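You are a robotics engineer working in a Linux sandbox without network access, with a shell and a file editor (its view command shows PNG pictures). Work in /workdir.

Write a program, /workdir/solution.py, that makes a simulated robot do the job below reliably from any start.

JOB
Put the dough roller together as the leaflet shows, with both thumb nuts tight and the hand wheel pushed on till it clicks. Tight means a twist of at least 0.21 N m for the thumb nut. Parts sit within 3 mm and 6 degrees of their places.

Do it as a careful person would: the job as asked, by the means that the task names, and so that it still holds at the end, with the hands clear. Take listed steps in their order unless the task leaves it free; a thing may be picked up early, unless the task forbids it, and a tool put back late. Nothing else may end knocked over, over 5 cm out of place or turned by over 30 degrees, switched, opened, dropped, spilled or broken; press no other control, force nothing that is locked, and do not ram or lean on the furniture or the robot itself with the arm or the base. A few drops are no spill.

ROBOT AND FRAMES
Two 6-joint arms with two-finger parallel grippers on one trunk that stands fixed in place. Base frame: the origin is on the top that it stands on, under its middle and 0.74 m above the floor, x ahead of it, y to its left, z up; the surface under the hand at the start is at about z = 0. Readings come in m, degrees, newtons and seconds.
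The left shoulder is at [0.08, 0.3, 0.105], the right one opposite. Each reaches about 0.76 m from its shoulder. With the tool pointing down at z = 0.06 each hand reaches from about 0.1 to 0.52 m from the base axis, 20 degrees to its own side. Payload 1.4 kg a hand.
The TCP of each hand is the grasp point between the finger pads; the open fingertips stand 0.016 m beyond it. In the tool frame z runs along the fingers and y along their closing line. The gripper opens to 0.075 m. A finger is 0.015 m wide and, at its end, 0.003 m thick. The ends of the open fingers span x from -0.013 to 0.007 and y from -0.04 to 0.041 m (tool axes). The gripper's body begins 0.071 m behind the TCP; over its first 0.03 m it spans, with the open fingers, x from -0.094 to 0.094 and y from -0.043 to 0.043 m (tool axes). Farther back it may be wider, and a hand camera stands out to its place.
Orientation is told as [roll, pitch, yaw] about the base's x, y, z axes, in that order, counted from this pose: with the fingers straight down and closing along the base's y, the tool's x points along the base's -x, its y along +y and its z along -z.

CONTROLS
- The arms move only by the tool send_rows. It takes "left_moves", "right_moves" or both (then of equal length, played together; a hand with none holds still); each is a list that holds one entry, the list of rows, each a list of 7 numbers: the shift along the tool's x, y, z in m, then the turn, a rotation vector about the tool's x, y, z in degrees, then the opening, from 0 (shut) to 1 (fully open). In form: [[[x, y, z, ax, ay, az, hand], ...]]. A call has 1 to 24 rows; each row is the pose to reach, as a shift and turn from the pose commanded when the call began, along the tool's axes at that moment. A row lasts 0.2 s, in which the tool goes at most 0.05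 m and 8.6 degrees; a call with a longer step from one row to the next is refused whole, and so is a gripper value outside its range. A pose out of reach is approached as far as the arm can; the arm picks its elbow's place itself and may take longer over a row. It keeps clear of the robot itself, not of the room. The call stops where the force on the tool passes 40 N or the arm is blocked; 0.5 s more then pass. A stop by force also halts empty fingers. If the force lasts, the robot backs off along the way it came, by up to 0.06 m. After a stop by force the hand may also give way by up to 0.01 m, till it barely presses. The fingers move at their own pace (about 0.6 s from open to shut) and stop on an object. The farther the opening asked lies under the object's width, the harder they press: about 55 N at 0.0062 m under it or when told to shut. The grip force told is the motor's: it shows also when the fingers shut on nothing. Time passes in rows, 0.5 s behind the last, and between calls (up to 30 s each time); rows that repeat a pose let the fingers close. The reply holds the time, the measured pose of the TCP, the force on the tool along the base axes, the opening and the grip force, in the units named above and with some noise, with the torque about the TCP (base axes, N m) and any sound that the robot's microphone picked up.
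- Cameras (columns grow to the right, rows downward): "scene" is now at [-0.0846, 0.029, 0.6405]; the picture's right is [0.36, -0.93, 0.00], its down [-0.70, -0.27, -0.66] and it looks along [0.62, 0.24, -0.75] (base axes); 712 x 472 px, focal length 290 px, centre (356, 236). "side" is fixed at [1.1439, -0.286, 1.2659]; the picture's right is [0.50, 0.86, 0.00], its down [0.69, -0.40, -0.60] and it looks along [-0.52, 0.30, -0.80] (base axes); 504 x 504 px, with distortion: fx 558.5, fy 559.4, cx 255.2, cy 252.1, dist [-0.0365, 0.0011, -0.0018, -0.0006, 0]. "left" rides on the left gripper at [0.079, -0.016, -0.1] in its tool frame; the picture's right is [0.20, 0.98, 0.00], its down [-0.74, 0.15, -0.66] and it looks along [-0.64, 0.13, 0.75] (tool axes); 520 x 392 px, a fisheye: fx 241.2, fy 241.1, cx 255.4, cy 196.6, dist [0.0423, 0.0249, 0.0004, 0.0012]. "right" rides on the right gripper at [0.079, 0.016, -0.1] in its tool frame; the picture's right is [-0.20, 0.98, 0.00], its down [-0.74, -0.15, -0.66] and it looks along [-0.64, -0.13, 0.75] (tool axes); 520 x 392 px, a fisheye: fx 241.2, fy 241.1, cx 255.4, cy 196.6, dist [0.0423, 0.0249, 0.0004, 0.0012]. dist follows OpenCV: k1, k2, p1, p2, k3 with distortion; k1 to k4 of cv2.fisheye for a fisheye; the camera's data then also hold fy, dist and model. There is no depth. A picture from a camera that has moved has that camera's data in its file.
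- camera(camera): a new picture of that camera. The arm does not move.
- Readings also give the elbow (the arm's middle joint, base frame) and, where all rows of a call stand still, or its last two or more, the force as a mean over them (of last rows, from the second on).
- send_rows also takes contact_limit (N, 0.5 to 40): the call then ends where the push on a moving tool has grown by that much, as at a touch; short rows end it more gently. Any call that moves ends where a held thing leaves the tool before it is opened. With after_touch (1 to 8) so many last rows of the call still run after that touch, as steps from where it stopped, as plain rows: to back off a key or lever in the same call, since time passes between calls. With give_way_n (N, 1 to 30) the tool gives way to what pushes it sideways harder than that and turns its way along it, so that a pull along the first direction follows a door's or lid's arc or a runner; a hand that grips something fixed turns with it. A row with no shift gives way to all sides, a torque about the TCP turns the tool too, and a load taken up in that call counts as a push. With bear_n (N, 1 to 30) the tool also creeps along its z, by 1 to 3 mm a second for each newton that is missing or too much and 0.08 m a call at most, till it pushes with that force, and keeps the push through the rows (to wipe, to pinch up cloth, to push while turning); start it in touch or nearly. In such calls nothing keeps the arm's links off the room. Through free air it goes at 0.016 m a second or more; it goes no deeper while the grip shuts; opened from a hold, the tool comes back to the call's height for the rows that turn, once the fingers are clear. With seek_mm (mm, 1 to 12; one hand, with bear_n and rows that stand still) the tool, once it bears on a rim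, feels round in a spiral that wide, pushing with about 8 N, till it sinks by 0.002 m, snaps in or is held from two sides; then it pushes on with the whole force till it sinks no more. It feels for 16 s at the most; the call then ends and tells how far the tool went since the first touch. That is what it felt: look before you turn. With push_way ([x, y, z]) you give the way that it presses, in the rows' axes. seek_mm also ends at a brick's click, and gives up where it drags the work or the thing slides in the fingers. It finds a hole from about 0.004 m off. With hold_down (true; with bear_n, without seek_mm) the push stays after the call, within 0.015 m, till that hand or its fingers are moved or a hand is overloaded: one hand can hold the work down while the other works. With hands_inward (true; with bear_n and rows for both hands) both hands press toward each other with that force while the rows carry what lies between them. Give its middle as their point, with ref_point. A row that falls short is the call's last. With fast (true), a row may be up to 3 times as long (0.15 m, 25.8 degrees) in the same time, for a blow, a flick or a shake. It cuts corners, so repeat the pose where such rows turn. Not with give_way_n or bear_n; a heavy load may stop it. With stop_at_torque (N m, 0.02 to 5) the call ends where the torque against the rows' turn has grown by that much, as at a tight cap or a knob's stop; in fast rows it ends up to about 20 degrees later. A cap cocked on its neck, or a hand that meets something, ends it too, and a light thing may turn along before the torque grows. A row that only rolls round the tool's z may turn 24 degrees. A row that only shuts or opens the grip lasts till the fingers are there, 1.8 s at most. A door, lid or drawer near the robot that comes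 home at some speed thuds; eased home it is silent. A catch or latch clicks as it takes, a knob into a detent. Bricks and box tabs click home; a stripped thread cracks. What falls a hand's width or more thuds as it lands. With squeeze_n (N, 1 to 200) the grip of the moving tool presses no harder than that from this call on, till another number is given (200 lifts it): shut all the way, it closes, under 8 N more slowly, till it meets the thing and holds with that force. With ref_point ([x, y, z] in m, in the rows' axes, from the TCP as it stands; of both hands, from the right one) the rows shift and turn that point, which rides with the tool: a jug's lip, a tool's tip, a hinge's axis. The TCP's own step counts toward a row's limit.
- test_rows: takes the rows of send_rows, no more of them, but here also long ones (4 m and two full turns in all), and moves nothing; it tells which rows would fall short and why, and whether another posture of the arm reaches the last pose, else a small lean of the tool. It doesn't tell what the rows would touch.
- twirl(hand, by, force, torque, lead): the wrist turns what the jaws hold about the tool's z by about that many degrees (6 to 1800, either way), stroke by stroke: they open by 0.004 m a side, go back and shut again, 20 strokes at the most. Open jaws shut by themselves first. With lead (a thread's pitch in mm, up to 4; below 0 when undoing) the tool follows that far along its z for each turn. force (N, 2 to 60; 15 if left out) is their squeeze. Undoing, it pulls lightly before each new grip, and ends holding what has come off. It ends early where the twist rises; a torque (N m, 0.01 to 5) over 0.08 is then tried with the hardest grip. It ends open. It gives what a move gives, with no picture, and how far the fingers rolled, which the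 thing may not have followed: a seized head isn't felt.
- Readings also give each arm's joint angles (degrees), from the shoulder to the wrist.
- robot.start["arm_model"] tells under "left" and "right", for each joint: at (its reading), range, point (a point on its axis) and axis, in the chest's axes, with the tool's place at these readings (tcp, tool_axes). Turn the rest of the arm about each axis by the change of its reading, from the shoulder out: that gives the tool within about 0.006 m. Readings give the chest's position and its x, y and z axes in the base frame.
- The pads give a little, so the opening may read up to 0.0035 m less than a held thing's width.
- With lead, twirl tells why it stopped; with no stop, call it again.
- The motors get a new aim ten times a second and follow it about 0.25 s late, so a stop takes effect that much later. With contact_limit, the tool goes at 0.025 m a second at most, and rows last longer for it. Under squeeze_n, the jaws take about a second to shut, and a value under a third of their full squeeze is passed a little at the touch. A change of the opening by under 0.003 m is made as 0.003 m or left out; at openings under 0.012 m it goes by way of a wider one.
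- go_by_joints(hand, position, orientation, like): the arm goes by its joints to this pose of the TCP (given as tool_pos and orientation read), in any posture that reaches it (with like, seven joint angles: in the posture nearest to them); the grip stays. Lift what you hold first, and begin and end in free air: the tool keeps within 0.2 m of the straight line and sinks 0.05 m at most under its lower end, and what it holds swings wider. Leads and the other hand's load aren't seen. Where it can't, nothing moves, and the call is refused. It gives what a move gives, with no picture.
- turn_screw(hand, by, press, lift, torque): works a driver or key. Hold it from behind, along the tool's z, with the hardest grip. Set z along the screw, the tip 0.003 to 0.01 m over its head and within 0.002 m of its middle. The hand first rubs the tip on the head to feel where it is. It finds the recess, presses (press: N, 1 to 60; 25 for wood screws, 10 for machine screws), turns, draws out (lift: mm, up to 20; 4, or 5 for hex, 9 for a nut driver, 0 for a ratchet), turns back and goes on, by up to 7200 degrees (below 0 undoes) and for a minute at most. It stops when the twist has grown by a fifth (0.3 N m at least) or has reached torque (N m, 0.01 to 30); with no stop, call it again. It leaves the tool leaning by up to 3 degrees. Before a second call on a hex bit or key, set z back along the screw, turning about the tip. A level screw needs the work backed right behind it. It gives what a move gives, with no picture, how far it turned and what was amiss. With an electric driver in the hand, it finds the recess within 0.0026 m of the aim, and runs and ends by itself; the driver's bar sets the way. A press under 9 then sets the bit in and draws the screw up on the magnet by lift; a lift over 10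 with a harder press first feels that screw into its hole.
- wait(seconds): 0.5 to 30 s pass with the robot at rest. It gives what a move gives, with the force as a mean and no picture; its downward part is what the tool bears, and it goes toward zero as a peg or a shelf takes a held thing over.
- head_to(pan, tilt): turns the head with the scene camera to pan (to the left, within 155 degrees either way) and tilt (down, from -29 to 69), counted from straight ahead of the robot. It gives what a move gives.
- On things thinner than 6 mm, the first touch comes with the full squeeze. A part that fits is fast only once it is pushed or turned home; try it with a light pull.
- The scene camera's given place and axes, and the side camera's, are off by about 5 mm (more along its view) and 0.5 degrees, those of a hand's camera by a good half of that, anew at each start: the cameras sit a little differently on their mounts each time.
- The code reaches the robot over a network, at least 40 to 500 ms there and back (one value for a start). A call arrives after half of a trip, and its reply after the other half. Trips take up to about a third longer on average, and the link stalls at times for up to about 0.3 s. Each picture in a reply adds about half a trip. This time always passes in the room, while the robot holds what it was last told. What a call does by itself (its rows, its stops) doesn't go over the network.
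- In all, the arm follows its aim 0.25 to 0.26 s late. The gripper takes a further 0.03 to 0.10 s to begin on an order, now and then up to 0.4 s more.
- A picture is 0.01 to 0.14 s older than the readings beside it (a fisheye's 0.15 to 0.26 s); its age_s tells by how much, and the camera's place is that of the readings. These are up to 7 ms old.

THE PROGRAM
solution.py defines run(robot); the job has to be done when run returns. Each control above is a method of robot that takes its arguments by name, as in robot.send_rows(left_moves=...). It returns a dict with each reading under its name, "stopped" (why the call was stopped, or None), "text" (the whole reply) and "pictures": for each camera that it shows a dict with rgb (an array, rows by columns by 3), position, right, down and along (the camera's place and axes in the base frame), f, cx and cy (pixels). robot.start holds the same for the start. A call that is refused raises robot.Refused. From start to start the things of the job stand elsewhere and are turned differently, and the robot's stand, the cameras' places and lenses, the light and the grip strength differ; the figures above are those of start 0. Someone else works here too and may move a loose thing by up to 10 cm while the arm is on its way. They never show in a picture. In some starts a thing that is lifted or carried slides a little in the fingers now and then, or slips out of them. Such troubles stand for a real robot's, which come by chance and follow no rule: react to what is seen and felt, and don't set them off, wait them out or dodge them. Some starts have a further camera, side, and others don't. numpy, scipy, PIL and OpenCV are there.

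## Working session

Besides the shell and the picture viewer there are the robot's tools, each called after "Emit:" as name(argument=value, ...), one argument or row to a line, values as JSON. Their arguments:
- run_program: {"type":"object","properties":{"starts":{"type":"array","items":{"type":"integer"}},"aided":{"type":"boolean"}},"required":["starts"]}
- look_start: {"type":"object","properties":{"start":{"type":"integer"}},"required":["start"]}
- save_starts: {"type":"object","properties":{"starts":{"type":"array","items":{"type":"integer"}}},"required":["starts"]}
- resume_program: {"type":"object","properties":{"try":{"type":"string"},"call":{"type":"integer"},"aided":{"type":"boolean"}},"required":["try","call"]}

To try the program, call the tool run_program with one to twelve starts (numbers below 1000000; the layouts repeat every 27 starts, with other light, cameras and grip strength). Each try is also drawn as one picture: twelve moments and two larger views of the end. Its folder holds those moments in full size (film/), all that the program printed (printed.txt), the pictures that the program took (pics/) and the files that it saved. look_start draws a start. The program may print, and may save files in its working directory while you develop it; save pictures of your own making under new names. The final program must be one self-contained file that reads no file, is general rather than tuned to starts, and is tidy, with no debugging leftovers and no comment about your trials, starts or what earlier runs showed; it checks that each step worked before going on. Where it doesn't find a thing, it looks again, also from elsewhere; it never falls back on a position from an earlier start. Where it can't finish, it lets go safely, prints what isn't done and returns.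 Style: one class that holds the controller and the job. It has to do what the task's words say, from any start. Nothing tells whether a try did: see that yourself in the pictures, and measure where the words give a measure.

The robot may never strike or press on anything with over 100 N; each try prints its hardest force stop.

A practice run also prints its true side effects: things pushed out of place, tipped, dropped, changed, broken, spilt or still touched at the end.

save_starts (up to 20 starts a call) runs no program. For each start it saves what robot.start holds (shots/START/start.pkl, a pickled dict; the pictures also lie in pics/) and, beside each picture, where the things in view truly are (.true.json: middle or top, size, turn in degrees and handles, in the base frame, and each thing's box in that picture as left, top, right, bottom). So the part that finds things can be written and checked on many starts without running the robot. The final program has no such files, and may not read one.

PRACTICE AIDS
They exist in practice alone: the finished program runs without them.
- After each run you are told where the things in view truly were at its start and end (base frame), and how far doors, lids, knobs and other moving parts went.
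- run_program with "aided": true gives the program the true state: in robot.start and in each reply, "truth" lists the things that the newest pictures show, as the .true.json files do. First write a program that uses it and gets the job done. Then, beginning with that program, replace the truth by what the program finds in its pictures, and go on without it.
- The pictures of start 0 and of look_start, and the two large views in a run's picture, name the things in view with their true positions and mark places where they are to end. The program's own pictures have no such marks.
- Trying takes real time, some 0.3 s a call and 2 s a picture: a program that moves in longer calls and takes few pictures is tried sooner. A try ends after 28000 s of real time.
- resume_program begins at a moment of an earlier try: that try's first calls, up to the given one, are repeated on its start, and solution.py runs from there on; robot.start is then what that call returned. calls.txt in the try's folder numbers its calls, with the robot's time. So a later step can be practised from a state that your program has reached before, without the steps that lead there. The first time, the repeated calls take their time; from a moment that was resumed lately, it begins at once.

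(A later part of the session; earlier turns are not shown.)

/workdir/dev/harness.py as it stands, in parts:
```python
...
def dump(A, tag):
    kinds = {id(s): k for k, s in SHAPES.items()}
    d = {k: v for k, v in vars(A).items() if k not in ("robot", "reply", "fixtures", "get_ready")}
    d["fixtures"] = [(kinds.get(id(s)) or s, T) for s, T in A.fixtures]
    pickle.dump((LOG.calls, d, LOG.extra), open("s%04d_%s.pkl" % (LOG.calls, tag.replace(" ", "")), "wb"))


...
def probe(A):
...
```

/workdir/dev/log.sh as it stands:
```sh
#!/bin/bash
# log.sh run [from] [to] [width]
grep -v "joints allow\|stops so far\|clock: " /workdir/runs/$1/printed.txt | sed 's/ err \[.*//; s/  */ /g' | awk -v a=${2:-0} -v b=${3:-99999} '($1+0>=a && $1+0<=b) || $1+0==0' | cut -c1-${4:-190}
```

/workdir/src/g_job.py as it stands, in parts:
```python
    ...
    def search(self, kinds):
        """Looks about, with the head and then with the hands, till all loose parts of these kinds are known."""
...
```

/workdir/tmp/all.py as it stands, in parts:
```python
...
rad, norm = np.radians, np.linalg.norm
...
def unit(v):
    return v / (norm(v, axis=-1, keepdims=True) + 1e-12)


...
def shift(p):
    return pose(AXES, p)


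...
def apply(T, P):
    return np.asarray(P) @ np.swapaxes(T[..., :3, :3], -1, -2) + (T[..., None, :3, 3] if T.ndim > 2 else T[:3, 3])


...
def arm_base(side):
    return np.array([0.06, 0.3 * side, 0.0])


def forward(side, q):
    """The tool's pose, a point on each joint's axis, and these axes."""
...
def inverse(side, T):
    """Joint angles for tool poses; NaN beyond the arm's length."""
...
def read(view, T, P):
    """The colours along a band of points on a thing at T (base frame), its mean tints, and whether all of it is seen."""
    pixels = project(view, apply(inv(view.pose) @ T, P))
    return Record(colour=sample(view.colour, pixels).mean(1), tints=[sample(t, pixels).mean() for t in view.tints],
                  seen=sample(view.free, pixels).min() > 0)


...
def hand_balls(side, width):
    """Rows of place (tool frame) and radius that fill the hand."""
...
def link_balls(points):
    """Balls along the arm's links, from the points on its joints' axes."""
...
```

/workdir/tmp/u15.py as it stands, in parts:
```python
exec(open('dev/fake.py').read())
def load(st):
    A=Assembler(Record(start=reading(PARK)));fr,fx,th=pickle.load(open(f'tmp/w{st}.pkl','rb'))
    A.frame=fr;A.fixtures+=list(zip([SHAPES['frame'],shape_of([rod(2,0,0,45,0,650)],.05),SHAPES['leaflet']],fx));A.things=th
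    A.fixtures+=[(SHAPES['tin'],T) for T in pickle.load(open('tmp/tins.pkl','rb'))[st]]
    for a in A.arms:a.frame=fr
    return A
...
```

```bash
cd /workdir && cat > tmp/p1.py <<'E'
exec(open('dev/fake.py').read())
import re,collections
rows=pickle.load(open('runs/024_start7/probe.pkl','rb'))
print(len(rows))
c=collections.Counter(re.sub(r'[\d.]+','N',t.split('(')[1].split(';')[0]) if '(' in t else t[:60] for _,_,t in rows);print(c)
D=[]
for cfg,T,t in rows:
    m=re.search(r'short: row ([\d, ]+) \(row (\d+): (.*?); short by ([\d.]+) m and ([\d.]+)',t)
    if not m: D.append((cfg,T,[],None,0));continue
    D.append((cfg,T,[int(a) for a in m.group(1).split(',')],m.group(3),float(m.group(4))))
for d in D[:25]:print(np.round(d[0],2),len(d[1]),d[2],d[3],d[4])
pickle.dump(D,open('tmp/probe.pkl','wb'))
E
python3 tmp/p1.py
```

```text
456
Counter({"row N: the arm would meet the robot's body": 417, 'every row is in reach': 37, 'row N: joint N at its end ': 2})
[-74.53  31.04 -24.91  98.7    0.02] 13 [12, 13] the arm would meet the robot's body 0.003
[-78.07  21.22  -6.36  10.91   0.03] 24 [14, 15, 16, 17, 18, 19, 20, 21, 22, 23, 24] the arm would meet the robot's body 0.014
[-93.9   15.28   2.67 -37.46   0.03] 24 [1, 2, 3, 4, 5, 6, 7, 8, 9, 10, 11, 12, 13, 14, 15, 16, 17, 18, 19, 20, 21, 22, 23, 24] the arm would meet the robot's body 0.027
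[-82.87  -8.72 -25.62 -21.32   0.12] 12 [] None 0
[-86.86 -24.01  17.53 -48.31   0.03] 19 [1, 2, 3, 4, 5, 6, 7, 8, 9, 10, 11, 12, 13, 14, 15, 16, 17, 18, 19] the arm would meet the robot's body 0.044
[-55.77  31.93  15.74   9.07   0.03] 23 [14, 15, 16, 17, 18, 19, 20, 21, 22, 23] the arm would meet the robot's body 0.012
[-83.92 -32.15  32.89   3.54   0.03] 15 [1, 2, 3, 4, 5, 6, 7, 8, 9, 10, 11, 12, 13, 14, 15] the arm would meet the robot's body 0.066
[-70.06  17.13   7.91  91.81   0.02] 22 [15, 16, 17, 18, 19, 20, 21, 22] the arm would meet the robot's body 0.014
[-93.42  -2.71  -2.85 -96.28   0.03] 24 [1, 2, 3, 4, 5, 6, 7, 8, 9, 10, 11, 12, 13, 14, 15, 16, 17, 18, 19, 20, 21, 22, 23, 24] the arm would meet the robot's body 0.107
[-60.89   2.44 -16.79  74.77   0.06] 23 [18, 19, 20, 21, 22, 23] the arm would meet the robot's body 0.008
[-74.62  -4.13  17.71 -77.46   0.06] 23 [8, 9, 18, 19, 20, 21, 22, 23] the arm would meet the robot's body 0.008
[-67.67  17.97 -21.59  66.52   0.12] 20 [20] the arm would meet the robot's body 0.006
[-66.2   21.85 -15.27 -62.65   0.06] 24 [19, 20, 21, 22, 23, 24] the arm would meet the robot's body 0.012
[-62.8   32.09 -24.46  -3.91   0.06] 22 [13, 14, 15, 16, 17, 18, 19, 20, 21, 22] the arm would meet the robot's body 0.005
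[ -59.21  -11.18    6.27 -104.61    0.03] 24 [18, 19, 20, 21, 22, 23, 24] the arm would meet the robot's body 0.01
[-58.24  21.15  26.99  35.28   0.06] 24 [15, 16, 17, 18, 19, 20, 21, 22, 23, 24] the arm would meet the robot's body 0.01
[-85.18  16.48 -20.18  72.88   0.03] 23 [1, 2, 3, 4, 5, 6, 7, 8, 9, 10, 11, 12, 13, 14, 15, 16, 17, 18, 19, 20, 21, 22, 23] the arm would meet the robot's body 0.021
[-61.98 -31.84  -8.74 -40.32   0.02] 17 [16, 17] the arm would meet the robot's body 0.008
[ -67.35  -30.71   -7.26 -108.72    0.06] 7 [7] the arm would meet the robot's body 0.015
[-78.15 -36.53   9.32 -26.31   0.03] 14 [11, 12, 13, 14] the arm would meet the robot's body 0.004
[-65.99   7.31  -4.81  80.81   0.03] 24 [17, 18, 19, 20, 21, 22, 23, 24] the arm would meet the robot's body 0.015
[-62.59 -17.66   3.06 -66.81   0.06] 21 [18, 19, 20, 21] the arm would meet the robot's body 0.013
[-64.47  10.83 -25.99 -27.23   0.03] 24 [16, 17, 18, 19, 20, 21, 22, 23, 24] the arm would meet the robot's body 0.004
[-78.16   8.2   -3.08  19.03   0.03] 24 [16, 17, 18, 19, 20, 21, 22, 23, 24] the arm would meet the robot's body 0.016
[-65.94 -15.8   -3.61 -29.11   0.12] 6 [] None 0
```

```bash
cd /workdir && cat > tmp/p2.py <<'E'
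exec(open('dev/fake.py').read())
from scipy.optimize import minimize
D=pickle.load(open('tmp/probe.pkl','rb'))
Ts=[];y=[];H=[]
for cfg,T,bad,why,short in D:
    if why and 'body' not in why: continue
    for k in range(len(T)):
        b=(k+1) in bad
        # keep only rows up to the first failure + 1, and passing ones
        if b and (k in bad) and (k-1 in bad): continue
        Ts.append(T[k]);y.append(b);H.append(cfg[0])
Ts=np.array(Ts);y=np.array(y);H=np.array(H);print(len(y),y.mean())
hb=hand_balls(1,.045)
P=apply(Ts,hb[:,:3]);R=hb[:,3]
dm=(norm(P[...,:2],axis=-1)-R).min(1)
def db(Hb):
    d=np.stack([norm((P-arm_base(1))[...,:2],axis=-1),np.maximum(P[...,2]-Hb,0)],-1)
    return (norm(d,axis=-1)-R).min(1)
far=H>-55
for Hb in (0.03,.06,.1,.15,.3):
    d=db(Hb);best=min((((d[far]<t)!=y[far]).sum(),t) for t in np.arange(0,.2,.002));print('base H',Hb,best,far.sum(),y[far].sum())
# single-sphere model
def model(p,T):
    c=apply(T,p[:3][None])[:,0]
    return norm((c-arm_base(1))[:,:2],axis=1)-p[3]
def loss(p): return np.logaddexp(0,np.where(y[far],1,-1)*model(p,Ts[far])/0.003).sum()
r=minimize(loss,[0,0,-.088,.17],method='Powell');print(r.x,((model(r.x,Ts[far])<0)!=y[far]).sum())
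def model2(p,T):
    c=apply(T,np.array([p[:3],p[4:7]]))
    d=norm((c-arm_base(1))[...,:2],axis=-1)-[p[3],p[7]]
    return d.min(1)
def loss2(p): return np.logaddexp(0,np.where(y[far],1,-1)*model2(p,Ts[far])/0.003).sum()
r2=minimize(loss2,[0,0,-.088,.17,0,0,0,.1],method='Powell');print(r2.x,((model2(r2.x,Ts[far])<0)!=y[far]).sum())
near=(H<-55)&(model(r.x,Ts)>0.02)
print('mast',min((((dm[near]<t)!=y[near]).sum(),t) for t in np.arange(0,.2,.002)),near.sum(),y[near].sum())
def m3(p,T): return norm(apply(T,p[:3][None])[:,0,:2]-p[4:6],axis=1)-p[3]
r3=minimize(lambda p:np.logaddexp(0,np.where(y[near],1,-1)*m3(p,Ts[near])/0.003).sum(),[0,0,-.088,.17,0,0],method='Powell');print(r3.x,((m3(r3.x,Ts[near])<0)!=y[near]).sum())
E
python3 tmp/p2.py
```

```text
7131 0.11625297994671153
base H 0.03 (np.int64(310), np.float64(0.084)) 4971 501
base H 0.06 (np.int64(261), np.float64(0.074)) 4971 501
base H 0.1 (np.int64(235), np.float64(0.07)) 4971 501
base H 0.15 (np.int64(257), np.float64(0.058)) 4971 501
base H 0.3 (np.int64(312), np.float64(0.054)) 4971 501
[-0.0067 -0.0048 -0.0613  0.1241] 291
[ 3.8951  0.      2.9741 -5.8511 -0.0067 -0.0048 -0.0613  0.1241] 291
mast (np.int64(142), np.float64(0.006)) 1898 184
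[ -0.0169   0.0141  -0.0338  97.2157 -96.9234   6.1641] 172
```

```bash
cd /workdir && cat > tmp/p3.py <<'E'
exec(open('dev/fake.py').read())
from scipy.optimize import least_squares
D=pickle.load(open('tmp/probe.pkl','rb'))
B=[];C=[]
for cfg,T,bad,why,short in D:
    if not why or 'body' not in why or bad[0]==1 or cfg[0]<-55: continue
    k=bad[0]-1;out=unit((T[k-1]-T[k])[:3,3]);B.append(shift(out*short)@T[k]);C.append((*cfg,norm((B[-1][:3,3]-arm_base(1))[:2]),short,len(bad),len(T)-k))
B=np.array(B);C=np.array(C)
o=np.lexsort((C[:,1],C[:,4]))
for c in C[o][::4]:print(np.round(c,3))
pickle.dump((B,C),open('tmp/bound.pkl','wb'))
E
python3 tmp/p3.py
```

```text
[ 21.2   -44.683 -25.851 -48.598   0.015   0.086   0.008   3.      3.   ]
[-47.809 -42.14   31.09   55.581   0.015   0.124   0.004   6.      6.   ]
[-38.71  -40.118   7.327 -54.653   0.015   0.071   0.007   2.      2.   ]
[-32.158 -34.568  12.123  34.109   0.015   0.1     0.008   4.      4.   ]
[ 18.124 -31.326 -10.807  31.504   0.015   0.085   0.007   3.      3.   ]
[-21.108 -26.096  -7.901 -55.745   0.015   0.077   0.013   2.      2.   ]
[-43.871 -22.987 -31.313  26.86    0.015   0.109   0.003   5.      5.   ]
[ 10.157 -17.399 -15.948  42.923   0.015   0.086   0.008   3.      3.   ]
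[ 19.565 -14.771 -15.683 -57.623   0.015   0.097   0.005   4.      4.   ]
[-21.278 -12.052  -1.722  62.582   0.015   0.108   0.016   4.      4.   ]
[14.705 -9.583  6.819 89.74   0.015  0.117  0.011  5.     5.   ]
[  8.385  -4.847 -23.366  91.634   0.015   0.126   0.006   6.      6.   ]
[13.018 -0.287 -8.93  39.055  0.015  0.126  0.006  6.     6.   ]
[ 39.197   4.219 -20.167  68.146   0.015   0.127   0.007   6.      6.   ]
[-38.044   6.817  15.404 -95.235   0.015   0.141   0.008   7.      7.   ]
[-41.152  10.029 -11.275  93.983   0.015   0.161   0.014   8.      8.   ]
[-37.458  14.165  31.072 -57.965   0.015   0.131   0.011   5.      5.   ]
[ 17.932  21.317 -25.942  81.033   0.015   0.134   0.014   1.      1.   ]
[23.472 29.627 28.655 76.864  0.015  0.174  0.013  9.     9.   ]
[ 37.72   32.514 -12.065  45.836   0.015   0.213   0.01    9.      9.   ]
[-47.353  33.731   1.39   92.845   0.015   0.189   0.014   7.      7.   ]
[-33.64  -40.737   5.753  27.261   0.03    0.106   0.014   4.      4.   ]
[ 15.629 -39.21   18.636 100.2     0.03    0.087   0.009   3.      3.   ]
[-46.152 -35.592 -18.423 -97.247   0.03    0.121   0.015   5.      5.   ]
[ 15.753 -32.031  23.153  97.726   0.03    0.091   0.013   3.      3.   ]
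[-29.938 -28.811 -28.559 -79.635   0.03    0.094   0.016   3.      3.   ]
[ 19.994 -21.185   9.135  19.222   0.03    0.118   0.012   5.      5.   ]
[-37.622 -19.531  33.791 -25.093   0.03    0.076   0.012   2.      2.   ]
[  32.153  -16.898  -15.108 -107.844    0.03     0.114    0.008    5.       5.   ]
[  0.679 -12.82   -9.753 -38.229   0.03    0.072   0.008   2.      2.   ]
[ 0.826 -8.208 12.844 55.515  0.03   0.105  0.013  4.     4.   ]
[-31.384  -5.721  12.226  96.99    0.03    0.135   0.015   6.      6.   ]
[-50.06   -2.298  25.503 -94.144   0.03    0.143   0.01    4.      4.   ]
[-41.076   2.134  27.16    0.607   0.03    0.134   0.014   6.      6.   ]
[11.067  7.229 20.799 28.508  0.03   0.173  0.012  9.     9.   ]
[-34.902   9.67  -20.148  20.971   0.03    0.16    0.013   8.      8.   ]
[ 6.515 14.033 14.215 59.707  0.03   0.142  0.009  7.     7.   ]
[  28.706   16.868  -22.379 -101.793    0.03     0.158    0.011    8.       8.   ]
[-43.206  21.263  11.229 -20.231   0.03    0.142   0.009   7.      7.   ]
[-25.807  25.792   3.827  52.01    0.03    0.167   0.006   9.      9.   ]
[  28.321   32.922   -0.095 -101.731    0.03     0.175    0.014    7.       7.   ]
[ 20.806 -39.704 -22.949 -41.164   0.065   0.09    0.012   3.      3.   ]
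[-33.671 -33.276 -19.245  77.848   0.065   0.102   0.01    1.      1.   ]
[  2.143 -29.218 -30.441  -9.475   0.065   0.101   0.009   4.      4.   ]
[ 10.741 -26.207  33.316 -39.674   0.065   0.078   0.014   2.      2.   ]
[ 39.299 -20.199  16.897  93.853   0.065   0.106   0.014   4.      4.   ]
[ 27.669 -16.786   2.683  92.544   0.065   0.108   0.016   4.      4.   ]
[-39.527 -15.439 -25.89   -9.507   0.065   0.115   0.009   5.      5.   ]
[-41.453  -7.688  12.74  -58.409   0.065   0.109   0.017   4.      4.   ]
[ 19.9    -2.723 -34.345  68.399   0.065   0.12    0.014   2.      2.   ]
[-28.548  -1.622   9.738  71.964   0.065   0.121   0.015   5.      5.   ]
[-25.859   3.618  33.336 -14.116   0.065   0.08    0.016   2.      2.   ]
[-24.572   7.486  29.13  -31.995   0.065   0.098   0.006   3.      3.   ]
[-21.88    9.744  14.767 109.954   0.065   0.141   0.008   7.      7.   ]
[ 20.858  15.397 -25.847 -65.578   0.065   0.121   0.015   5.      5.   ]
[-29.005  17.998  22.958 -46.279   0.065   0.128   0.008   4.      4.   ]
[ 37.338  22.895 -20.223 -17.938   0.065   0.186   0.011   9.      9.   ]
[ 24.817  24.578 -11.103  -1.54    0.065   0.202   0.013  10.     10.   ]
[ 11.281  31.767 -21.025 -21.586   0.065   0.201   0.012   9.      9.   ]
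[13.232 -2.153 -2.713  9.71   0.12   0.085  0.007  1.     1.   ]
[-27.832   7.312   7.683 -53.299   0.12    0.102   0.01    2.      2.   ]
[30.217 12.408 -5.811  1.912  0.12   0.111  0.005  4.     4.   ]
[-27.148  21.205  30.387 101.343   0.12    0.127   0.007   1.      1.   ]
[ 13.169  30.167 -11.948  62.358   0.12    0.129   0.009   4.      4.   ]
```

```bash
cd /workdir && cat > tmp/p4.py <<'E'
exec(open('dev/fake.py').read())
from scipy.optimize import least_squares
B,C=pickle.load(open('tmp/bound.pkl','rb'))
hb=hand_balls(1,.045);P=apply(B,hb[:,:3])-arm_base(1);R=hb[:,3]
q=inverse(1,B)
def rep(name,f,x0):
    r=least_squares(f,x0,loss='soft_l1',f_scale=.005);e=f(r.x);print(name,r.x,'rms %.1f'%(1e3*e.std()),'pct',np.percentile(e*1e3,[1,10,50,90,99]).round(0));return r.x,e
def cyl(p):
    d=np.stack([norm(P[...,:2]-p[2:4],axis=-1),np.maximum(P[...,2]-p[1],0)],-1);return (norm(d,axis=-1)-R).min(1)-p[0]
rep('capsule',cyl,[.06,.08,0,0])
def boxm(p):
    d=np.abs(P-[p[3],0,0])-p[:3];return (norm(np.maximum(d,0),axis=-1)+np.minimum(d.max(-1),0)-R).min(1)-p[4]
rep('box',boxm,[.04,.1,.02,0,.02])
def two(p): return np.minimum(boxm(p[:5]),cyl(p[5:]))
rep('two',two,[.04,.1,.02,0,.02,.06,.08,0,0])
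def sph(p):
    Q=apply(B,p[:3][None])[:,0]-arm_base(1);return np.hypot(norm(Q[:,:2],axis=1),np.maximum(Q[:,2]-p[4],0))-p[3]
rep('sph',sph,[0,0,-.08,.13,.1])
_,pts,_=forward(1,q)
def upper(p):
    L=pts[:,1,None]*(1-np.linspace(0,1,15)[:,None])+pts[:,2,None]*np.linspace(0,1,15)[:,None]-arm_base(1)
    return (norm(P[:,:,None]-L[:,None],axis=-1)-R[:,None]).min((1,2))-p[0]
def three(p): return np.minimum(cyl(p[:4]),upper(p[4:]))
x,e=rep('cap+upper',three,[.06,.08,0,0,.06])
x,e=rep('capsule',cyl,[.06,.08,0,0])
for k in np.argsort(e)[np.r_[0:10,-10:0]]:print(C[k,:6].round(2),round(e[k]*1e3), np.degrees(q[k]).round(0))
E
python3 tmp/p4.py
```

```text
capsule [ 0.0802  0.1027 -0.0083 -0.0038] rms 13.2 pct [-30. -18.   0.  13.  26.]
box [-1.9891 -0.1013 -0.0304  0.0695  1.9917] rms 5.8 pct [-13.  -7.  -0.   8.  16.]
two [-145.9502   -5.4977  -12.7998    0.1006  146.612     0.0344    0.1607    0.0134    0.01  ] rms 4.6 pct [-11.  -6.   0.   5.   9.]
sph [-0.0001 -0.0042 -0.0771  0.1354  0.0881] rms 17.5 pct [-42. -22.  -0.  24.  41.]
cap+upper [ 0.0782  0.084  -0.0051 -0.0061  0.0333] rms 12.4 pct [-29. -16.  -1.  15.  28.]
capsule [ 0.0802  0.1027 -0.0083 -0.0038] rms 13.2 pct [-30. -18.   0.  13.  26.]
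[-39.85  29.84 -20.66 -79.86   0.02   0.12] -42 [ 21. -26. 160.  52. -35. -11.]
[-45.55  22.93 -10.87 -56.55   0.03   0.12] -35 [ -5. -42. 156.  56. -23. -16.]
[-36.18  34.55   9.94 -24.32   0.06   0.15] -30 [-43. -57. 152.  52.  14. -30.]
[-28.74 -35.48 -19.88 -24.82   0.02   0.07] -30 [ -7.  14. 139.  67.  -7.  -7.]
[-43.21  21.26  11.23 -20.23   0.03   0.14] -29 [-51. -41. 153.  49.  14. -28.]
[-45.14  24.12 -13.81 -38.99   0.03   0.16] -29 [-18. -31. 152.  44. -23. -12.]
[-48.6   31.36  10.99 -29.71   0.06   0.12] -29 [-57. -61. 151.  60.  15. -37.]
[ 20.21  26.85   1.05 -36.81   0.03   0.14] -29 [ 34. -51. 157.  47.  -5. -25.]
[-38.71 -40.12   7.33 -54.65   0.02   0.07] -29 [-35.  11. 138.  71.  10. -51.]
[-48.14 -17.99  -4.37 -44.52   0.02   0.07] -28 [-32. -12. 147.  63.   1. -29.]
[-50.06  -2.3   25.5  -94.14   0.03   0.14] 20 [ -62.  -22.  144.   66.   24. -108.]
[-54.11 -39.7   12.67  93.28   0.03   0.13] 23 [-73.  15. 126.  80.   0.  79.]
[-41.15  10.03 -11.27  93.98   0.02   0.16] 24 [-46. -34. 153.  50. -10.  89.]
[-45.75  14.94  16.07  84.13   0.03   0.16] 25 [-80. -22. 150.  50.  22.  48.]
[ 27.46  -5.75 -12.42 -94.82   0.02   0.14] 26 [ 55. -13. 146.  58.  -8. -67.]
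[  28.71   16.87  -22.38 -101.79    0.03    0.16] 26 [ 72. -19. 151.  51. -27. -54.]
[-35.75  25.08  27.85 107.64   0.06   0.17] 26 [-84. -19. 148.  58.  36.  51.]
[ 31.8  -12.14 -21.33 -89.53   0.02   0.13] 27 [ 64.  -1. 141.  61. -12. -57.]
[ 37.72  32.51 -12.06  45.84   0.02   0.21] 27 [ 39. -34. 158.  24. -13.  47.]
[  14.96   -8.33  -29.18 -106.84    0.02    0.14] 28 [ 54.   1. 143.  62. -17. -66.]
```

```bash
cd /workdir && cat > tmp/p5.py <<'E'
exec(open('tmp/p4.py').read().split("rep('capsule'")[0])
keep=hb[:,0]<0.025;P0,R0=P,R
P,R=P0[:,keep],R0[keep]
rep('no camera',cyl,[.06,.08,0,0])
def gen(p):
    S=p[2:].reshape(-1,4);Q=apply(B,S[:,:3])-arm_base(1)
    return (np.hypot(norm(Q[...,:2],axis=-1),np.maximum(Q[...,2]-p[1],0))-S[:,3]).min(1)-.08
rep('gen3',gen,[0,.1,0,0,-.08,.05,0,0,0,.02,.08,0,-.11,.02])
rep('gen4',gen,[0,.1,0,.03,-.08,.03,0,-.03,-.08,.03,0,0,0,.02,.08,0,-.11,.02,-.06,0,-.08,.03])
for rc in (-.04,-.02,0):
    P=P0;R=np.where(keep,R0,R0+rc);rep('cam%.2f'%rc,cyl,[.06,.08,0,0])
P,R=P0[:,keep],R0[keep]
x,e=rep('no camera',cyl,[.06,.08,0,0])
for k in np.argsort(e)[np.r_[0:10,-14:0]]:print(C[k,:6].round(2),round(e[k]*1e3), np.degrees(q[k]).round(0))
E
python3 tmp/p5.py
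```

```text
no camera [ 0.1869  0.0972 -0.117   0.0056] rms 22.8 pct [-32. -17.  -0.  40.  72.]
gen3 [ 0.      0.1083 -0.0382  0.0009 -0.0605  0.0544 -0.0063 -0.0092 -0.0194  0.023   0.0854 -0.0226 -0.0953  0.0022] rms 10.2 pct [-20. -12.  -0.  14.  30.]
gen4 [ 0.      0.1087 -0.0198  0.0382 -0.0547  0.0176 -0.0117 -0.0238 -0.0767  0.0289 -0.0065 -0.0111 -0.0115  0.018   0.0888 -0.022  -0.0943 -0.0002 -0.06    0.     -0.08
  0.03  ] rms 9.8 pct [-19. -10.  -0.  13.  29.]
cam-0.04 [ 0.1136  0.1125 -0.0394  0.0016] rms 14.2 pct [-31. -18.   0.  19.  36.]
cam-0.02 [ 0.0948  0.1148 -0.022  -0.0022] rms 11.9 pct [-31. -16.   0.  14.  24.]
cam0.00 [ 0.0802  0.1027 -0.0083 -0.0038] rms 13.2 pct [-30. -18.   0.  13.  26.]
no camera [ 0.1869  0.0972 -0.117   0.0056] rms 22.8 pct [-32. -17.  -0.  40.  72.]
[-50.65  27.32 -15.42 105.68   0.12   0.14] -45 [-47. -62. 141.  74. -17. 109.]
[  32.15  -16.9   -15.11 -107.84    0.03    0.11] -32 [ 62. -10. 142.  70.  -5. -79.]
[-48.6   31.36  10.99 -29.71   0.06   0.12] -32 [-57. -61. 151.  60.  15. -37.]
[-46.31  30.22   4.61  88.03   0.12   0.13] -32 [-96. -53. 141.  75.  26.  41.]
[  39.15    2.3    -7.   -102.57    0.06    0.13] -32 [ 67. -31. 142.  70.  -7. -74.]
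[-28.29 -40.87  -8.28  26.23   0.06   0.07] -31 [-27.   7. 133.  82.  -7.  27.]
[-48.14 -17.99  -4.37 -44.52   0.02   0.07] -28 [-32. -12. 147.  63.   1. -29.]
[-28.74 -35.48 -19.88 -24.82   0.02   0.07] -27 [ -7.  14. 139.  67.  -7.  -7.]
[-38.71 -40.12   7.33 -54.65   0.02   0.07] -27 [-35.  11. 138.  71.  10. -51.]
[ 15.16 -34.13  29.02  52.99   0.02   0.08] -25 [-18.  17. 138.  68.   8.  26.]
[-43.58  -3.44  -8.64  -3.53   0.03   0.16] 56 [-36.  -7. 135.  57.  -8.   4.]
[ 10.04  29.63 -12.5   13.41   0.03   0.21] 58 [ 19. -30. 151.  32. -17.  22.]
[ 11.28  31.77 -21.02 -21.59   0.06   0.2 ] 59 [ 37. -26. 143.  43. -32.   4.]
[32.9   9.49 11.45 39.91  0.03  0.17] 61 [ 14. -16. 142.  49.  14.  21.]
[38.61  8.51 -2.45 16.03  0.06  0.16] 62 [ 37. -22. 135.  58.  -2.  14.]
[17.21 -3.59 28.09 13.83  0.02  0.15] 63 [ -6.   2. 136.  57.  24. -12.]
[ 29.6    2.   -19.51  -6.57   0.03   0.17] 64 [ 46.  -7. 136.  55. -19.  11.]
[-54.12  19.17 -19.53  -5.35   0.03   0.2 ] 66 [-37. -16. 142.  42. -24.  13.]
[ 24.82  24.58 -11.1   -1.54   0.06   0.2 ] 67 [ 36. -27. 140.  45. -15.   9.]
[-39.31  34.75 -17.11  11.33   0.06   0.21] 67 [-25. -33. 146.  37. -25.  25.]
[ 10.22  10.23 -26.19   2.62   0.06   0.16] 71 [ 32. -15. 134.  62. -28.  27.]
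[14.96 10.03  6.99 32.67  0.03  0.18] 73 [  2. -17. 141.  48.   9.  19.]
[ 8.4  22.8  17.71 16.98  0.03  0.2 ] 79 [-11. -18. 144.  38.  24.  -2.]
[11.07  7.23 20.8  28.51  0.03  0.17] 82 [-11.  -8. 138.  52.  22.   5.]
```

```bash
cd /workdir && cat > tmp/p6.py <<'E'
exec(open('dev/fake.py').read())
D=pickle.load(open('tmp/probe.pkl','rb'));hb=hand_balls(1,.045);R=hb[:,3]
out=[]
for cfg,T,bad,why,short in D:
    if cfg[0]>-55: continue
    P=apply(T,hb[:,:3]);Q=P-arm_base(1)
    base=(np.hypot(norm(Q[...,:2],axis=-1),np.maximum(Q[...,2]-.1,0))-R).min(1)-.08
    dm=(norm(P[...,:2],axis=-1)-R).min(1)
    L=link_balls(forward(1,inverse(1,T))[1]);dl=(norm(L[...,:2],axis=-1)-L[...,3]).min(1)
    b=np.isin(np.arange(1,len(T)+1),bad);ok=base>.03
    if not ok.any(): continue
    if b[0]: out.append((dm[0],dl[0],1,short,base[0]))
    else:
        k=np.flatnonzero(b&ok)
        if len(k): out.append((dm[k[0]],dl[k[0]],2,short,base[k[0]]))
        else: out.append((dm[ok].min(),dl[ok].min(),0,0,0))
out=np.array(out)
for r in out[np.argsort(out[:,0])][:110:2]:print((r*[1e3,1e3,1,1e3,1e3]).round(0))
print(out[(out[:,2]>0)&(out[:,0]>.09)])
E
python3 tmp/p6.py
```

```text
[-21. -37.   1.  71. 117.]
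[-11.  30.   1.  68. 198.]
[ -8.  31.   1.  20. 209.]
[ -3.  96.   2.   4. 183.]
[ -3.   0.   1.  77. 107.]
[ -2. -11.   1.  36. 182.]
[-0.  9.  0.  0.  0.]
[ -0.  24.   1.  53. 180.]
[  1.   2.   1.  53. 211.]
[  2.  23.   1.  44. 195.]
[  5. -20.   1.  66. 132.]
[  6.  29.   2.  14. 139.]
[  7.  22.   1. 116. 201.]
[  9.  48.   1.  48. 217.]
[ 10. 106.   0.   0.   0.]
[12. 77.  0.  0.  0.]
[ 15.  15.   1.  85. 183.]
[ 15.   7.   1. 124. 239.]
[ 20.  30.   1.  82. 184.]
[ 23. 104.   0.   0.   0.]
[ 24. 130.   0.   0.   0.]
[ 28. -26.   1. 116. 232.]
[ 30. 123.   0.   0.   0.]
[32. 54.  1. 14. 68.]
[ 37. 117.   0.   0.   0.]
[ 39. 105.   0.   0.   0.]
[ 40.  29.   1.   9. 232.]
[ 41.  62.   2.  10. 185.]
[ 42. -22.   1.  74. 252.]
[ 44.  11.   1.  74. 235.]
[ 46.  45.   1. 107. 244.]
[ 47.  -5.   1.  75. 246.]
[ 49.  15.   1.  58. 259.]
[52. 52.  0.  0.  0.]
[53. 75.  0.  0.  0.]
[ 54. 101.   0.   0.   0.]
[ 56.  -1.   1.  83. 262.]
[56. 31.  2.  4. 41.]
[59. 76.  0.  0.  0.]
[61. 99.  0.  0.  0.]
[62. 53.  0.  0.  0.]
[ 63. 155.   0.   0.   0.]
[64. 79.  0.  0.  0.]
[ 68. 126.   0.   0.   0.]
[70. 89.  0.  0.  0.]
[ 71. 154.   0.   0.   0.]
[ 73. 148.   0.   0.   0.]
[78. 78.  0.  0.  0.]
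[ 80. 128.   0.   0.   0.]
[ 83. 109.   0.   0.   0.]
[84. 63.  0.  0.  0.]
[ 84. 108.   0.   0.   0.]
[ 85. 135.   0.   0.   0.]
[86. 69.  0.  0.  0.]
[91. 71.  0.  0.  0.]
[[0.1077 0.1849 2.     0.003  0.0315]
 [0.1209 0.2268 2.     0.004  0.0415]]
```

```bash
cd /workdir && grep -h "inspect" runs/023_start*/printed.txt runs/022_start*/printed.txt | sed 's/  */ /g' | cut -c1-120 | sort -k3,3 -s | head -70; dev/log.sh 023_start4 355 368; dev/log.sh 023_start21 | grep "nut seen" | head -5
```

```text
 34 inspect bearing q 0.94 n 97 [ 0.3 0.14 0.56 1.13 -0.91 0.62]
 65 inspect bearing q 0.80 n 69 [ 0.39 -0.02 0.39 -1.05 -0.95 0.66]
 38 inspect bearing q 0.86 n 91 [ 0.3 0.88 0.99 3.26 -0.82 -0.46]
 68 inspect bearing q 0.93 n 82 [ 0.28 -0.37 0.08 -0.92 -0.66 0.67]
 35 inspect bearing q 0.95 n 89 [ 0.04 0.1 0.4 1.01 -0.21 -0.28]
 64 inspect bearing q 0.87 n 83 [ 0.21 0.19 0.02 0.03 -1.35 -0.9 ]
 35 inspect bearing q 0.94 n 90 [ 0.32 0.38 0.72 1.64 -0.82 -0.37]
 41 inspect bearing q 0.93 n 89 [ 0.47 0.02 0.68 0.95 -0.24 -0.53]
 70 inspect bearing q 0.73 n 62 [ 0.64 -0.04 -0.11 -0.99 -0.9 -0.33]
 105 inspect block q 0.84 n 162 [-0.68 0.56 0.27 0.4 0.01 -0.05]
 52 inspect bridge q 0.81 n 596 [-0.07 -0.38 -1.74 -0.76 4.06 0.01]
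 37 inspect bridge q 0.89 n 530 [-0.73 0.18 1.47 0.28 0.54 0.26]
 37 inspect bridge q 0.79 n 634 [ 0.78 -0.21 1.52 0.47 0.5 -0.14]
 46 inspect bridge q 0.94 n 587 [-0.76 -0.1 1.76 -0.27 4.09 0.02]
 90 inspect drive roller q 0.89 n 207 [-0.58 -1.47 -0.21 -0.06 0.01 0.09]
 157 inspect drive roller q 0.80 n 220 [ 1.28 1.85 0.1 -0.07 0. 0.5 ]
 90 inspect drive roller q 0.89 n 225 [-0.57 -0.67 -0.64 0.07 0.02 -0.09]
 120 inspect drive roller q 0.74 n 181 [ 1.37 0.01 0.44 0.01 -0. 0.84]
 86 inspect drive roller q 0.89 n 199 [-0.64 -0.83 -0.62 0.06 0.02 -0.12]
 95 inspect drive roller q 0.95 n 215 [ 1.11 -0.17 -0.42 -0. -0.02 -0.05]
 408 inspect nut q 0.36 n 22 None
 755 inspect nut q 0.00 n 0 None
 391 inspect nut q 0.79 n 48 [ 0.44 -0.59 2.46 1.34 1.34 -0. ]
 87 inspect plate q 0.87 n 231 [ 1.56 -2.98 3.53 0.06 0.39 -0.03]
 156 inspect wheel q 0.81 n 223 [ 1.31 0.31 -0.4 0.41 0.61 -0.61]
 119 inspect wheel q 0.56 n 157 [-3.21 -2.7 -0.39 0.62 0.11 -3.42]
 130 inspect wheel q 0.31 n 122 None
 134 inspect wheel q 0.78 n 296 [ 0.92 -2.23 -0.7 0.85 -0.89 0.81]
 137 inspect wheel q 0.77 n 294 [ 0.92 -2.06 -0.65 0.66 -1.41 0.83]
 140 inspect wheel q 0.79 n 300 [ 0.97 -2.17 -0.63 0.64 -1.27 0.86]
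 143 inspect wheel q 0.78 n 299 [ 0.84 -1.29 -0.16 0.92 -1.46 0.89]
 146 inspect wheel q 0.77 n 296 [ 0.82 -1.1 -0.17 0.62 -1.33 0.97]
 149 inspect wheel q 0.79 n 300 [ 0.83 -1.16 -0.13 0.82 -1.66 0.83]
 151 inspect wheel q 0.73 n 303 [ 1. -1.84 -0.11 0.75 -0.73 1.32]
 0 only ['bridge', 'nut']
 0 sight left frame q 0.86 n 1562 [-0.3 0.15 0.18 0.08 0. -0.01]
 [ 5.73 14.12 78.1 78.06 -22.8 79.01]]
 358 sight left frame q 0.82 n 511 [ 0. 0.09 -0.05 0.01 -0. 0.02]
 358 nut seen q 0.64 [-0.36 0.04 3.27 -0.04 -0.04 -0. ] expected 2.7 tool off [ 0.15 1.54 -0.12 -0.07 -0.14 0.18]
 361 STOPPED send_rows stopped in row 9 (left hand): the held thing left the tool; the commanded pose is now the measured one
 362 turned 36 [ 9.14 -9.24 1.42 -2.6 -1.58 37.16] F [ 1. -0. 0.] w 28.8 16.6 [0.06, 0.11, 0.01] [ 0.02 -0.2 0.04 -0.2 -0.13 -0.32]
 367 sight left frame q 0.82 n 521 [-0.05 -0.18 -0.01 -0.02 0.01 -0.01]
 367 nut seen q 0.58 [-0.36 -0.03 3.18 -0.07 -0.04 0. ] expected 2.7 tool off [ 0.21 0.88 -1.68 0.02 -0.06 0.35]
Traceback (most recent call last):
 File "solution.py", line 1629, in run
 A.work()
 ~~~~~~^^
 File "solution.py", line 1605, in dev_work
 self.fit_part(kind, seat)
 ~~~~~~~~~~~~~^^^^^^^^^^^^
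 File "solution.py", line 1505, in g
 out = f(self, *a, **k)
 File "solution.py", line 1441, in fit_part
 elif self.put_in(plan.arm, plan.seat):
 ~~~~~~~~~~~^^^^^^^^^^^^^^^^^^^^^
 File "solution.py", line 1505, in g
 out = f(self, *a, **k)
 File "solution.py", line 1292, in put_in
 raise Trouble(f"the {thing.kind} doesn't go in")
<run_path>.Trouble: the nut doesn't go in
 [ 0.53, 1.44, 0.82, 1.88, 1.07, 0.67]]), array([[-0.83, -1.37, -1.96, -1.89, -1.22, -1.37],
 [ 0.31, 1.98, 0.63, 0.9 , 1.03, 0.16]])] clock 1247.9 real 2794
 114 nut seen q 0.27 [-0.07 0.09 13.22 -0.02 0.01 0. ] expected 11.4 tool off [ 1.6 4.17 0.18 0.58 -0.26 0.17]
 136 nut seen q 0.28 [ 0.21 -0.08 11.79 -0. 0.04 0. ] expected 11.7 tool off [ 0.97 -2.7 -0.41 -0.44 -0.24 -0.19]
 158 nut seen q 0.32 [-0.24 0.1 9.44 -0.03 -0.02 0. ] expected 10.3 tool off [ 0.38 0.99 -0.84 0.25 0.39 -0.07]
 180 nut seen q 0.31 [-0.08 0.05 8.58 -0.03 0. 0. ] expected 8.0 tool off [ 0.01 -0.08 -0.96 0.02 -0.09 0.19]
 202 nut seen q 0.31 [-0.16 0.11 8.24 -0.05 -0. 0. ] expected 7.1 tool off [ 0.2 0.57 -1.06 0.22 0.04 0.21]
```

```bash
cd /workdir && dev/log.sh 023_start1 0 400 170 | tail -150
```

```text
 29 let_go
 34 sight left frame q 0.82 n 1168 [-0.54 -0.96 0.02 0.01 0.04 -0.22]
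 34 inspect bearing q 0.94 n 97 [ 0.3 0.14 0.56 1.13 -0.91 0.62]
 34 put True
 34 ===== bearing [ 0. -116. 47.7] clock 84.3 real 163
 34 pick right bearing at [ 418.63 -302.56 -0.55] yaw 28 merit -0.94 z [ 0.64 0. -0.77] stop None
 34 route left 2 to [ 75. -15. 95. 82. 0. 0.]
 35 route right 1 to [ -7. -2. 125. 26. 21. -32.]
 38 sight right bearing q 0.61 n 122 [ 3.37 2.59 1.22 -0.16 -0.33 -0.15]
 39 trim False [ 1.55 -0.91 3.12 -0.18 -0.67 -0. ] -> [ 1.55 -0.91 3.12 -0.18 -0.67 -0. ]
 40 trim False [ 0.36 -0.52 -0.38 0.08 -0.03 -0.07] -> [ 0.36 -0.52 -0.38 0.08 -0.03 -0.07]
 42 picked True F [ 0. -1. -3.] w 25.1
 42 put_in
 42 route right 2 to [ 56. 40. 38. 78. -34. 45.]
 44 held True q 0.87 n 163 [ 0.54 -1.05 0.03 1.97 -3.33 -0.55]
 44 sight right frame q 0.84 n 964 [ 2.09 3.7 4.48 0.74 -0.34 0.02]
 46 held True q 0.85 n 172 [ 0.95 -0.41 -1.11 0.86 1.53 1.06]
 46 sight right frame q 0.86 n 1053 [ 1.65 2.87 3.89 0.57 -0.34 0.02]
 49 trim True [ 5.27 0.89 4.42 0.57 -2.44 1.07] -> [-0.08 0.21 1.44 0.94 -0.79 0.64]
 50 held True q 0.86 n 177 [-0.02 0.03 -0.05 -0.03 0.15 -0.05]
 50 sight right frame q 0.85 n 1001 [ 0.8 2.01 2.82 0.34 -0.28 0.07]
 53 trim True [-0.6 0.35 1.59 0.85 -1. 0.65] -> [ 1.82 1.54 -1.47 0.1 -1.25 0.82]
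 54 held True q 0.88 n 183 [ 0.01 -0.01 -0.04 0.17 -0.06 -0.06]
 54 sight right frame q 0.85 n 1015 [ 1.33 1.1 2.39 0.3 -0.25 -0.06]
 57 trim True [ 2.35 0.81 -1.34 0.34 -1.25 0.74] -> [ 0.76 0.04 -3.32 0.32 -0.65 0.94]
 57 let_down from [-1.41 -0.87 97.51 0.25 0.22 -0.94]
 58 felt height 75.3 F [-2. -4. -4.] w 25.1
 59 held True q 0.83 n 142 [ 0.39 0.03 -0.47 -0.14 -0.25 0.62]
 59 sight right frame q 0.86 n 1028 [-0.49 1.47 1.28 0.22 -0.04 0.04]
 59 seen height 76.2
 60 let_down True at [-0.51 -0.34 23.44 -0.19 -0.28 -0.48] F [2. 2. 2.] w 25.1
 60 let_go
 65 sight right frame q 0.89 n 1078 [-1.26 2.14 1.22 0.17 -0.12 0.21]
 65 inspect bearing q 0.80 n 69 [ 0.39 -0.02 0.39 -1.05 -0.95 0.66]
 65 put True
 65 ===== drive roller [ 0. 0. 67.7] clock 156.2 real 335
 65 pick left drive roller at [323.71 410.31 32.76] yaw -70 merit -0.15 z [ 0.17 -0. -0.98] stop None
 65 route right 2 to [-75. -15. 95. 82. 0. 0.]
 67 route left 1 to [ 28. 13. 100. 69. -10. 8.]
 69 sight left drive roller q 0.93 n 239 [ 1.42 2.29 0.08 -0.07 0.19 -0.18]
 70 trim False [-0.66 -0.18 -1.93 -0.39 0.38 0.16] -> [-0.66 -0.18 -1.93 -0.39 0.38 0.16]
 73 trim True [ 0.37 -0.77 -2.09 -0.26 0.32 -0.04] -> [ 0.17 -0. -1.99 0.05 0.33 -0.04]
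 75 picked True F [ 1. 1. -7.] w 43.5
 75 put_in
 75 route left 3 to [ -14. 8. 89. 74. 2. -102.]
 78 held True q 0.81 n 164 [ 0.42 0.04 0.16 -0. 0.13 0.06]
 78 sight left frame q 0.75 n 372 [-1.22 -1.9 1.08 -0.2 0.01 -0.27]
 80 held True q 0.86 n 173 [-0.03 0.11 0.04 -0.01 -0.06 0.07]
 80 sight left frame q 0.81 n 633 [-0.82 -1.62 1.13 -0.32 0.07 -0.19]
 82 trim True [-2.65 2.71 -0.59 -0.1 0.54 -0.19] -> [-0.36 0.35 0.18 -0.43 -0.05 0.01]
 83 held True q 0.90 n 181 [ 0.01 -0.07 -0.19 0.01 0.07 -0.09]
 83 sight left frame q 0.86 n 582 [-0.77 -1.06 0.9 -0.18 0.04 -0.22]
 83 trim False [-0.44 0.62 -0.04 -0.25 -0.06 -0.12] -> [-0.44 0.62 -0.04 -0.25 -0.06 -0.12]
 83 let_down from [ 0.86 -0.69 15.05 0.01 -0.92 0.12]
 84 felt height -1.1 F [-4. 2. -4.] w 43.5
 85 held True q 0.90 n 180 [-0.05 -0.08 -0.24 0.01 0.25 -0.06]
 85 sight left frame q 0.86 n 621 [-0.95 -0.3 0.19 -0.05 0.09 -0.14]
 85 seen height -0.2
 85 let_down True at [-0.34 -1.51 -0.19 -0.09 1.71 0.1 ] F [-4. 2. -4.] w 43.5
 85 let_go
 90 sight left frame q 0.85 n 986 [-0.81 -0.11 0.02 -0.01 0.05 -0.07]
 90 inspect drive roller q 0.89 n 207 [-0.58 -1.47 -0.21 -0.06 0.01 0.09]
 90 put True
 90 ===== wheel [ 0. -145.5 67.7] clock 212.3 real 445
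 90 pick right wheel at [ 433.34 -142.5 47.13] yaw 4 merit -1.36 z [ 0.77 0. -0.64] stop None
 90 route left 2 to [ 75. -15. 95. 82. 0. 0.]
 91 route right 2 to [ 35. -9. 127. 15. -24. 16.]
 93 sight right wheel q 0.73 n 257 [-6.18 1.01 3.61 -0.02 -0.44 0.75]
 95 trim True [-3.15 -1.01 -4.34 -0.37 0.82 0.19] -> [-0.53 0.61 -2.21 0.08 -0.01 0.19]
 96 trim False [ 0.11 0.67 -0.28 -0.03 -0.13 0.03] -> [ 0.11 0.67 -0.28 -0.03 -0.13 0.03]
 98 picked True F [-1. 0. -2.] w 15.7
 98 put_in
 98 route right 1 to [ 64. 11. 128. -11. -59. 31.]
 100 held True q 0.86 n 135 [ 0.12 -0.02 -2.87 -0.27 -0.84 -0.1 ]
 100 sight right frame q 0.68 n 495 [-1.39 0.07 2.82 0.2 -0.08 -0.2 ]
 102 held True q 0.82 n 130 [ 0.46 0.09 -0.77 0.02 0.17 0. ]
 102 sight right frame q 0.69 n 464 [-2.66 1.79 2.61 0.23 -0.06 0.06]
 105 trim True [ 0.84 1.73 4.54 0.42 -1.17 -0.61] -> [ 0.29 -1.06 2.29 -0.66 -0.83 -0.63]
 106 held True q 0.87 n 138 [-0.3 -0.05 0.01 0.06 -0.24 -0.06]
 106 sight right frame q 0.73 n 488 [-2.08 1.66 2.77 0.23 -0.12 -0.06]
 109 trim True [-0.31 -0.97 2.48 -0.61 -0.65 -0.8 ] -> [-0.73 -1.14 0.21 -1.04 -0.6 -0.82]
 110 held True q 0.90 n 144 [ 0.44 0.15 -0.25 0.12 0.34 -0.07]
 110 sight right frame q 0.75 n 498 [-1.28 1.44 2.64 0.31 -0.08 -0.12]
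 113 trim True [-0.04 -1.5 0.4 -0.83 -0.91 -0.85] -> [ 0.09 -1.18 0.79 -0.06 -1.01 -1.3 ]
 113 let_down from [ -0.6 -21.82 -0.92 0.06 1.01 1.3 ]
 114 felt height 15.8 F [-2. -0. -1.] w 15.7
 115 held True q 0.90 n 144 [-0.17 -0.1 0.05 -0.18 -0.13 0.14]
 115 sight right frame q 0.79 n 486 [-2.55 1.94 2.82 0.29 -0.06 0.13]
 115 let_down False at [ 2.09 -16.59 0.03 -2.98 -0.04 -0.72] F [-2. -0. -1.] w 15.7
 117 held True q 0.86 n 137 [-0.01 0.01 0.03 0.07 0.02 -0.03]
 117 sight right frame q 0.76 n 522 [ 0.67 -0.28 1.96 0.21 -0.03 -0.31]
 119 trim True [ 4.13 -2.46 0.79 0.41 -0.19 -1.06] -> [-0.07 0.42 0.14 1.64 1.99 0.57]
 120 held True q 0.88 n 140 [ 0.04 0.01 -0.01 -0.07 0.05 0.01]
 120 sight right frame q 0.77 n 476 [-0.87 0.6 1.52 0.23 0.03 -0.13]
 121 trim True [-1.19 1.24 -0.24 1.65 2.01 0.65] -> [ 0.39 -0.26 -0.94 0.43 1.4 0.43]
 122 held True q 0.90 n 143 [ 0.03 0.01 -0.04 -0.01 0.04 0.04]
 122 sight right frame q 0.76 n 485 [-0.82 0.63 1.36 0.15 0.03 -0.09]
 122 trim False [ 0.41 -0.1 -0.73 0.33 1.37 0.44] -> [ 0.41 -0.1 -0.73 0.33 1.37 0.44]
 122 let_down from [ 0.59 -22.93 0.67 -0.33 -1.37 -0.44]
 123 felt height 15.3 F [-2. -2. -2.] w 15.7
 124 held True q 0.92 n 146 [-0.1 -0.03 -0.01 0.03 -0.07 0.02]
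 124 sight right frame q 0.60 n 345 [-2.52 1.54 1.51 0.21 -0.18 0.22]
 124 let_down False at [ 2.23 -16.35 0.97 -3.33 -1.7 -2.2 ] F [-2. -2. -2.] w 15.7
 126 held True q 0.87 n 139 [ 0.15 0.02 -0. 0.08 0.15 -0.04]
 126 sight right frame q 0.61 n 437 [-0.17 -0.53 1.18 0.19 -0.13 -0.01]
 127 trim True [ 2.56 2.97 0.64 0.67 -0.35 -0.59] -> [-0.34 -0.2 -1.43 -0.65 0.66 -0. ]
 128 held True q 0.89 n 142 [-0.06 -0.02 -0.01 0.03 -0.03 -0. ]
 128 sight right frame q 0.79 n 522 [ 0.88 -0.56 0.68 0.08 0.03 -0.31]
 128 trim False [ 0.01 -0.17 -1.59 -0.73 0.86 -0.32] -> [ 0.01 -0.17 -1.59 -0.73 0.86 -0.32]
 128 let_down from [ -2.1 -22.79 1.56 0.73 -0.86 0.32]
 129 felt height 2.5 F [ 1. -4. -3.] w 15.7
 130 held True q 0.85 n 135 [ 0.05 -0.05 -0.04 -0.11 0.07 0.18]
 130 sight right frame q 0.84 n 485 [-1.72 1.28 0.79 0.1 0.05 -0.05]
 130 seen height 4.5
 131 let_down True at [ 1.59 -2.84 0.16 -1.18 -0.54 -1.08] F [-1. -2. -2.] w 15.7
 132 press [0.1 5. 0. ] F [ 0. -8. -4.] w 15.7 aim [ 1.48 -0.25 -1.64 -4.94 4.89 1.44] moved [-0.48 3.95 0.39 1.14 0.03 0.49]
 134 held True q 0.84 n 131 [-0.24 -0.11 0.09 -0.07 -0.15 0.11]
 134 sight right frame q 0.74 n 437 [-1.15 0.76 0.7 0.08 0.01 0. ]
 134 wheel at [ 1. -1.29 0.06 -0.44 -0.52 -1.14]
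 135 press [ 0.2 10. 0. ] F [ -1. -14. -4.] w 15.7 aim [ 2.61 -0.5 -2.58 -9.05 9.02 2.31] moved [-0.38 5.01 1.59 1.42 -0.17 0.66]
 137 held True q 0.85 n 132 [ 0.05 0.06 0.08 0.04 0.11 -0.08]
 137 sight right frame q 0.80 n 468 [-1.18 0.9 0.98 0.14 0.03 0.03]
 137 wheel at [ 1.33 -1.21 0.12 -0.56 -0.52 -1.09]
 138 press [ 0.3 15. 0. ] F [ -1. -17. -4.] w 15.7 aim [ 3.74 -0.76 -3.52 -13.12 13.19 3.2 ] moved [-0.63 7.33 2.07 1.87 -0.1 0.98]
 140 held True q 0.88 n 132 [-0.05 -0.94 0.13 1.34 0.02 0.36]
 140 sight right frame q 0.82 n 486 [-0.82 0.45 1. 0.07 -0. -0.08]
 140 wheel at [ 1.27 0.29 0.19 -0.38 -0.31 -2. ]
 141 press [ 0.4 20. 0. ] F [ -2. -25. -4.] w 15.7 aim [ 4.86 -0.99 -4.46 -17.24 17.39 4.07] moved [-0.6 7.68 2.97 1.99 -0.41 0.87]
 143 held True q 0.88 n 126 [ 0.28 -0.78 0.15 1.44 0.35 0.12]
 143 sight right frame q 0.78 n 411 [-0.73 0.73 0.77 0.1 0. -0.08]
 143 wheel at [ 1.07 0.03 0.12 -0.38 0.02 -3.47]
 144 STOPPED send_rows stopped in row 22 (right hand): the arm was blocked; the commanded pose is now the measured one
 145 press [ 0.5 25. 0. ] F [-0. -0. -2.] w 15.7 aim [ 5.98 -1.26 -5.41 -21.39 21.56 4.99] moved [-0.02 -0.3 -0.22 -0.3 0.05 0.26]
 147 held True q 0.86 n 124 [-0.03 -0.02 0.07 0.1 0.03 -0.13]
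 147 sight right frame q 0.83 n 496 [-0. -0.14 0.41 0.02 0. -0.16]
 147 wheel at [ 1.05 0.22 -0.06 -0.88 0.17 -3.25]
 148 STOPPED send_rows stopped in row 24 (right hand): the arm was blocked; the commanded pose is now the measured one
 149 press [ 0.7 30. 0. ] F [-1. -1. -1.] w 15.7 aim [ 7.11 -1.49 -6.35 -25.54 25.74 5.87] moved [-0.94 0.5 0.09 -0.24 0.06 0.35]
 151 held True q 0.85 n 123 [ 0.18 -0.06 -0.13 0.16 0.12 0.07]
 151 sight right frame q 0.83 n 504 [-0.09 0.06 0.18 0.01 0.03 -0.09]
 151 wheel at [ 0.41 0.12 -0.08 -1.26 0.37 -3.22]
 151 let_go
 156 sight right frame q 0.87 n 734 [-0.44 0.36 0.73 0.01 -0.01 0.08]
 156 inspect wheel q 0.81 n 223 [ 1.31 0.31 -0.4 0.41 0.61 -0.61]
 157 sight right frame q 0.88 n 739 [-0.38 0.31 0.63 0. -0.01 0.07]
 157 inspect drive roller q 0.80 n 220 [ 1.28 1.85 0.1 -0.07 0. 0.5 ]
 157 put True
 157 lead [array([[-0.46, -1.36, -1.34, -1.19, -0.86, -0.83],
 [ 0.63, 1.15, 1.13, 1.37, 1.2 , 0.82]]), array([[-0.63, -1.89, -1.6 , -2.86, -1.69, -0.88],
 [ 0.47, 0.87, 0.43, 0.28, 0.42, 0.66]])] clock 347.2 real 864
```

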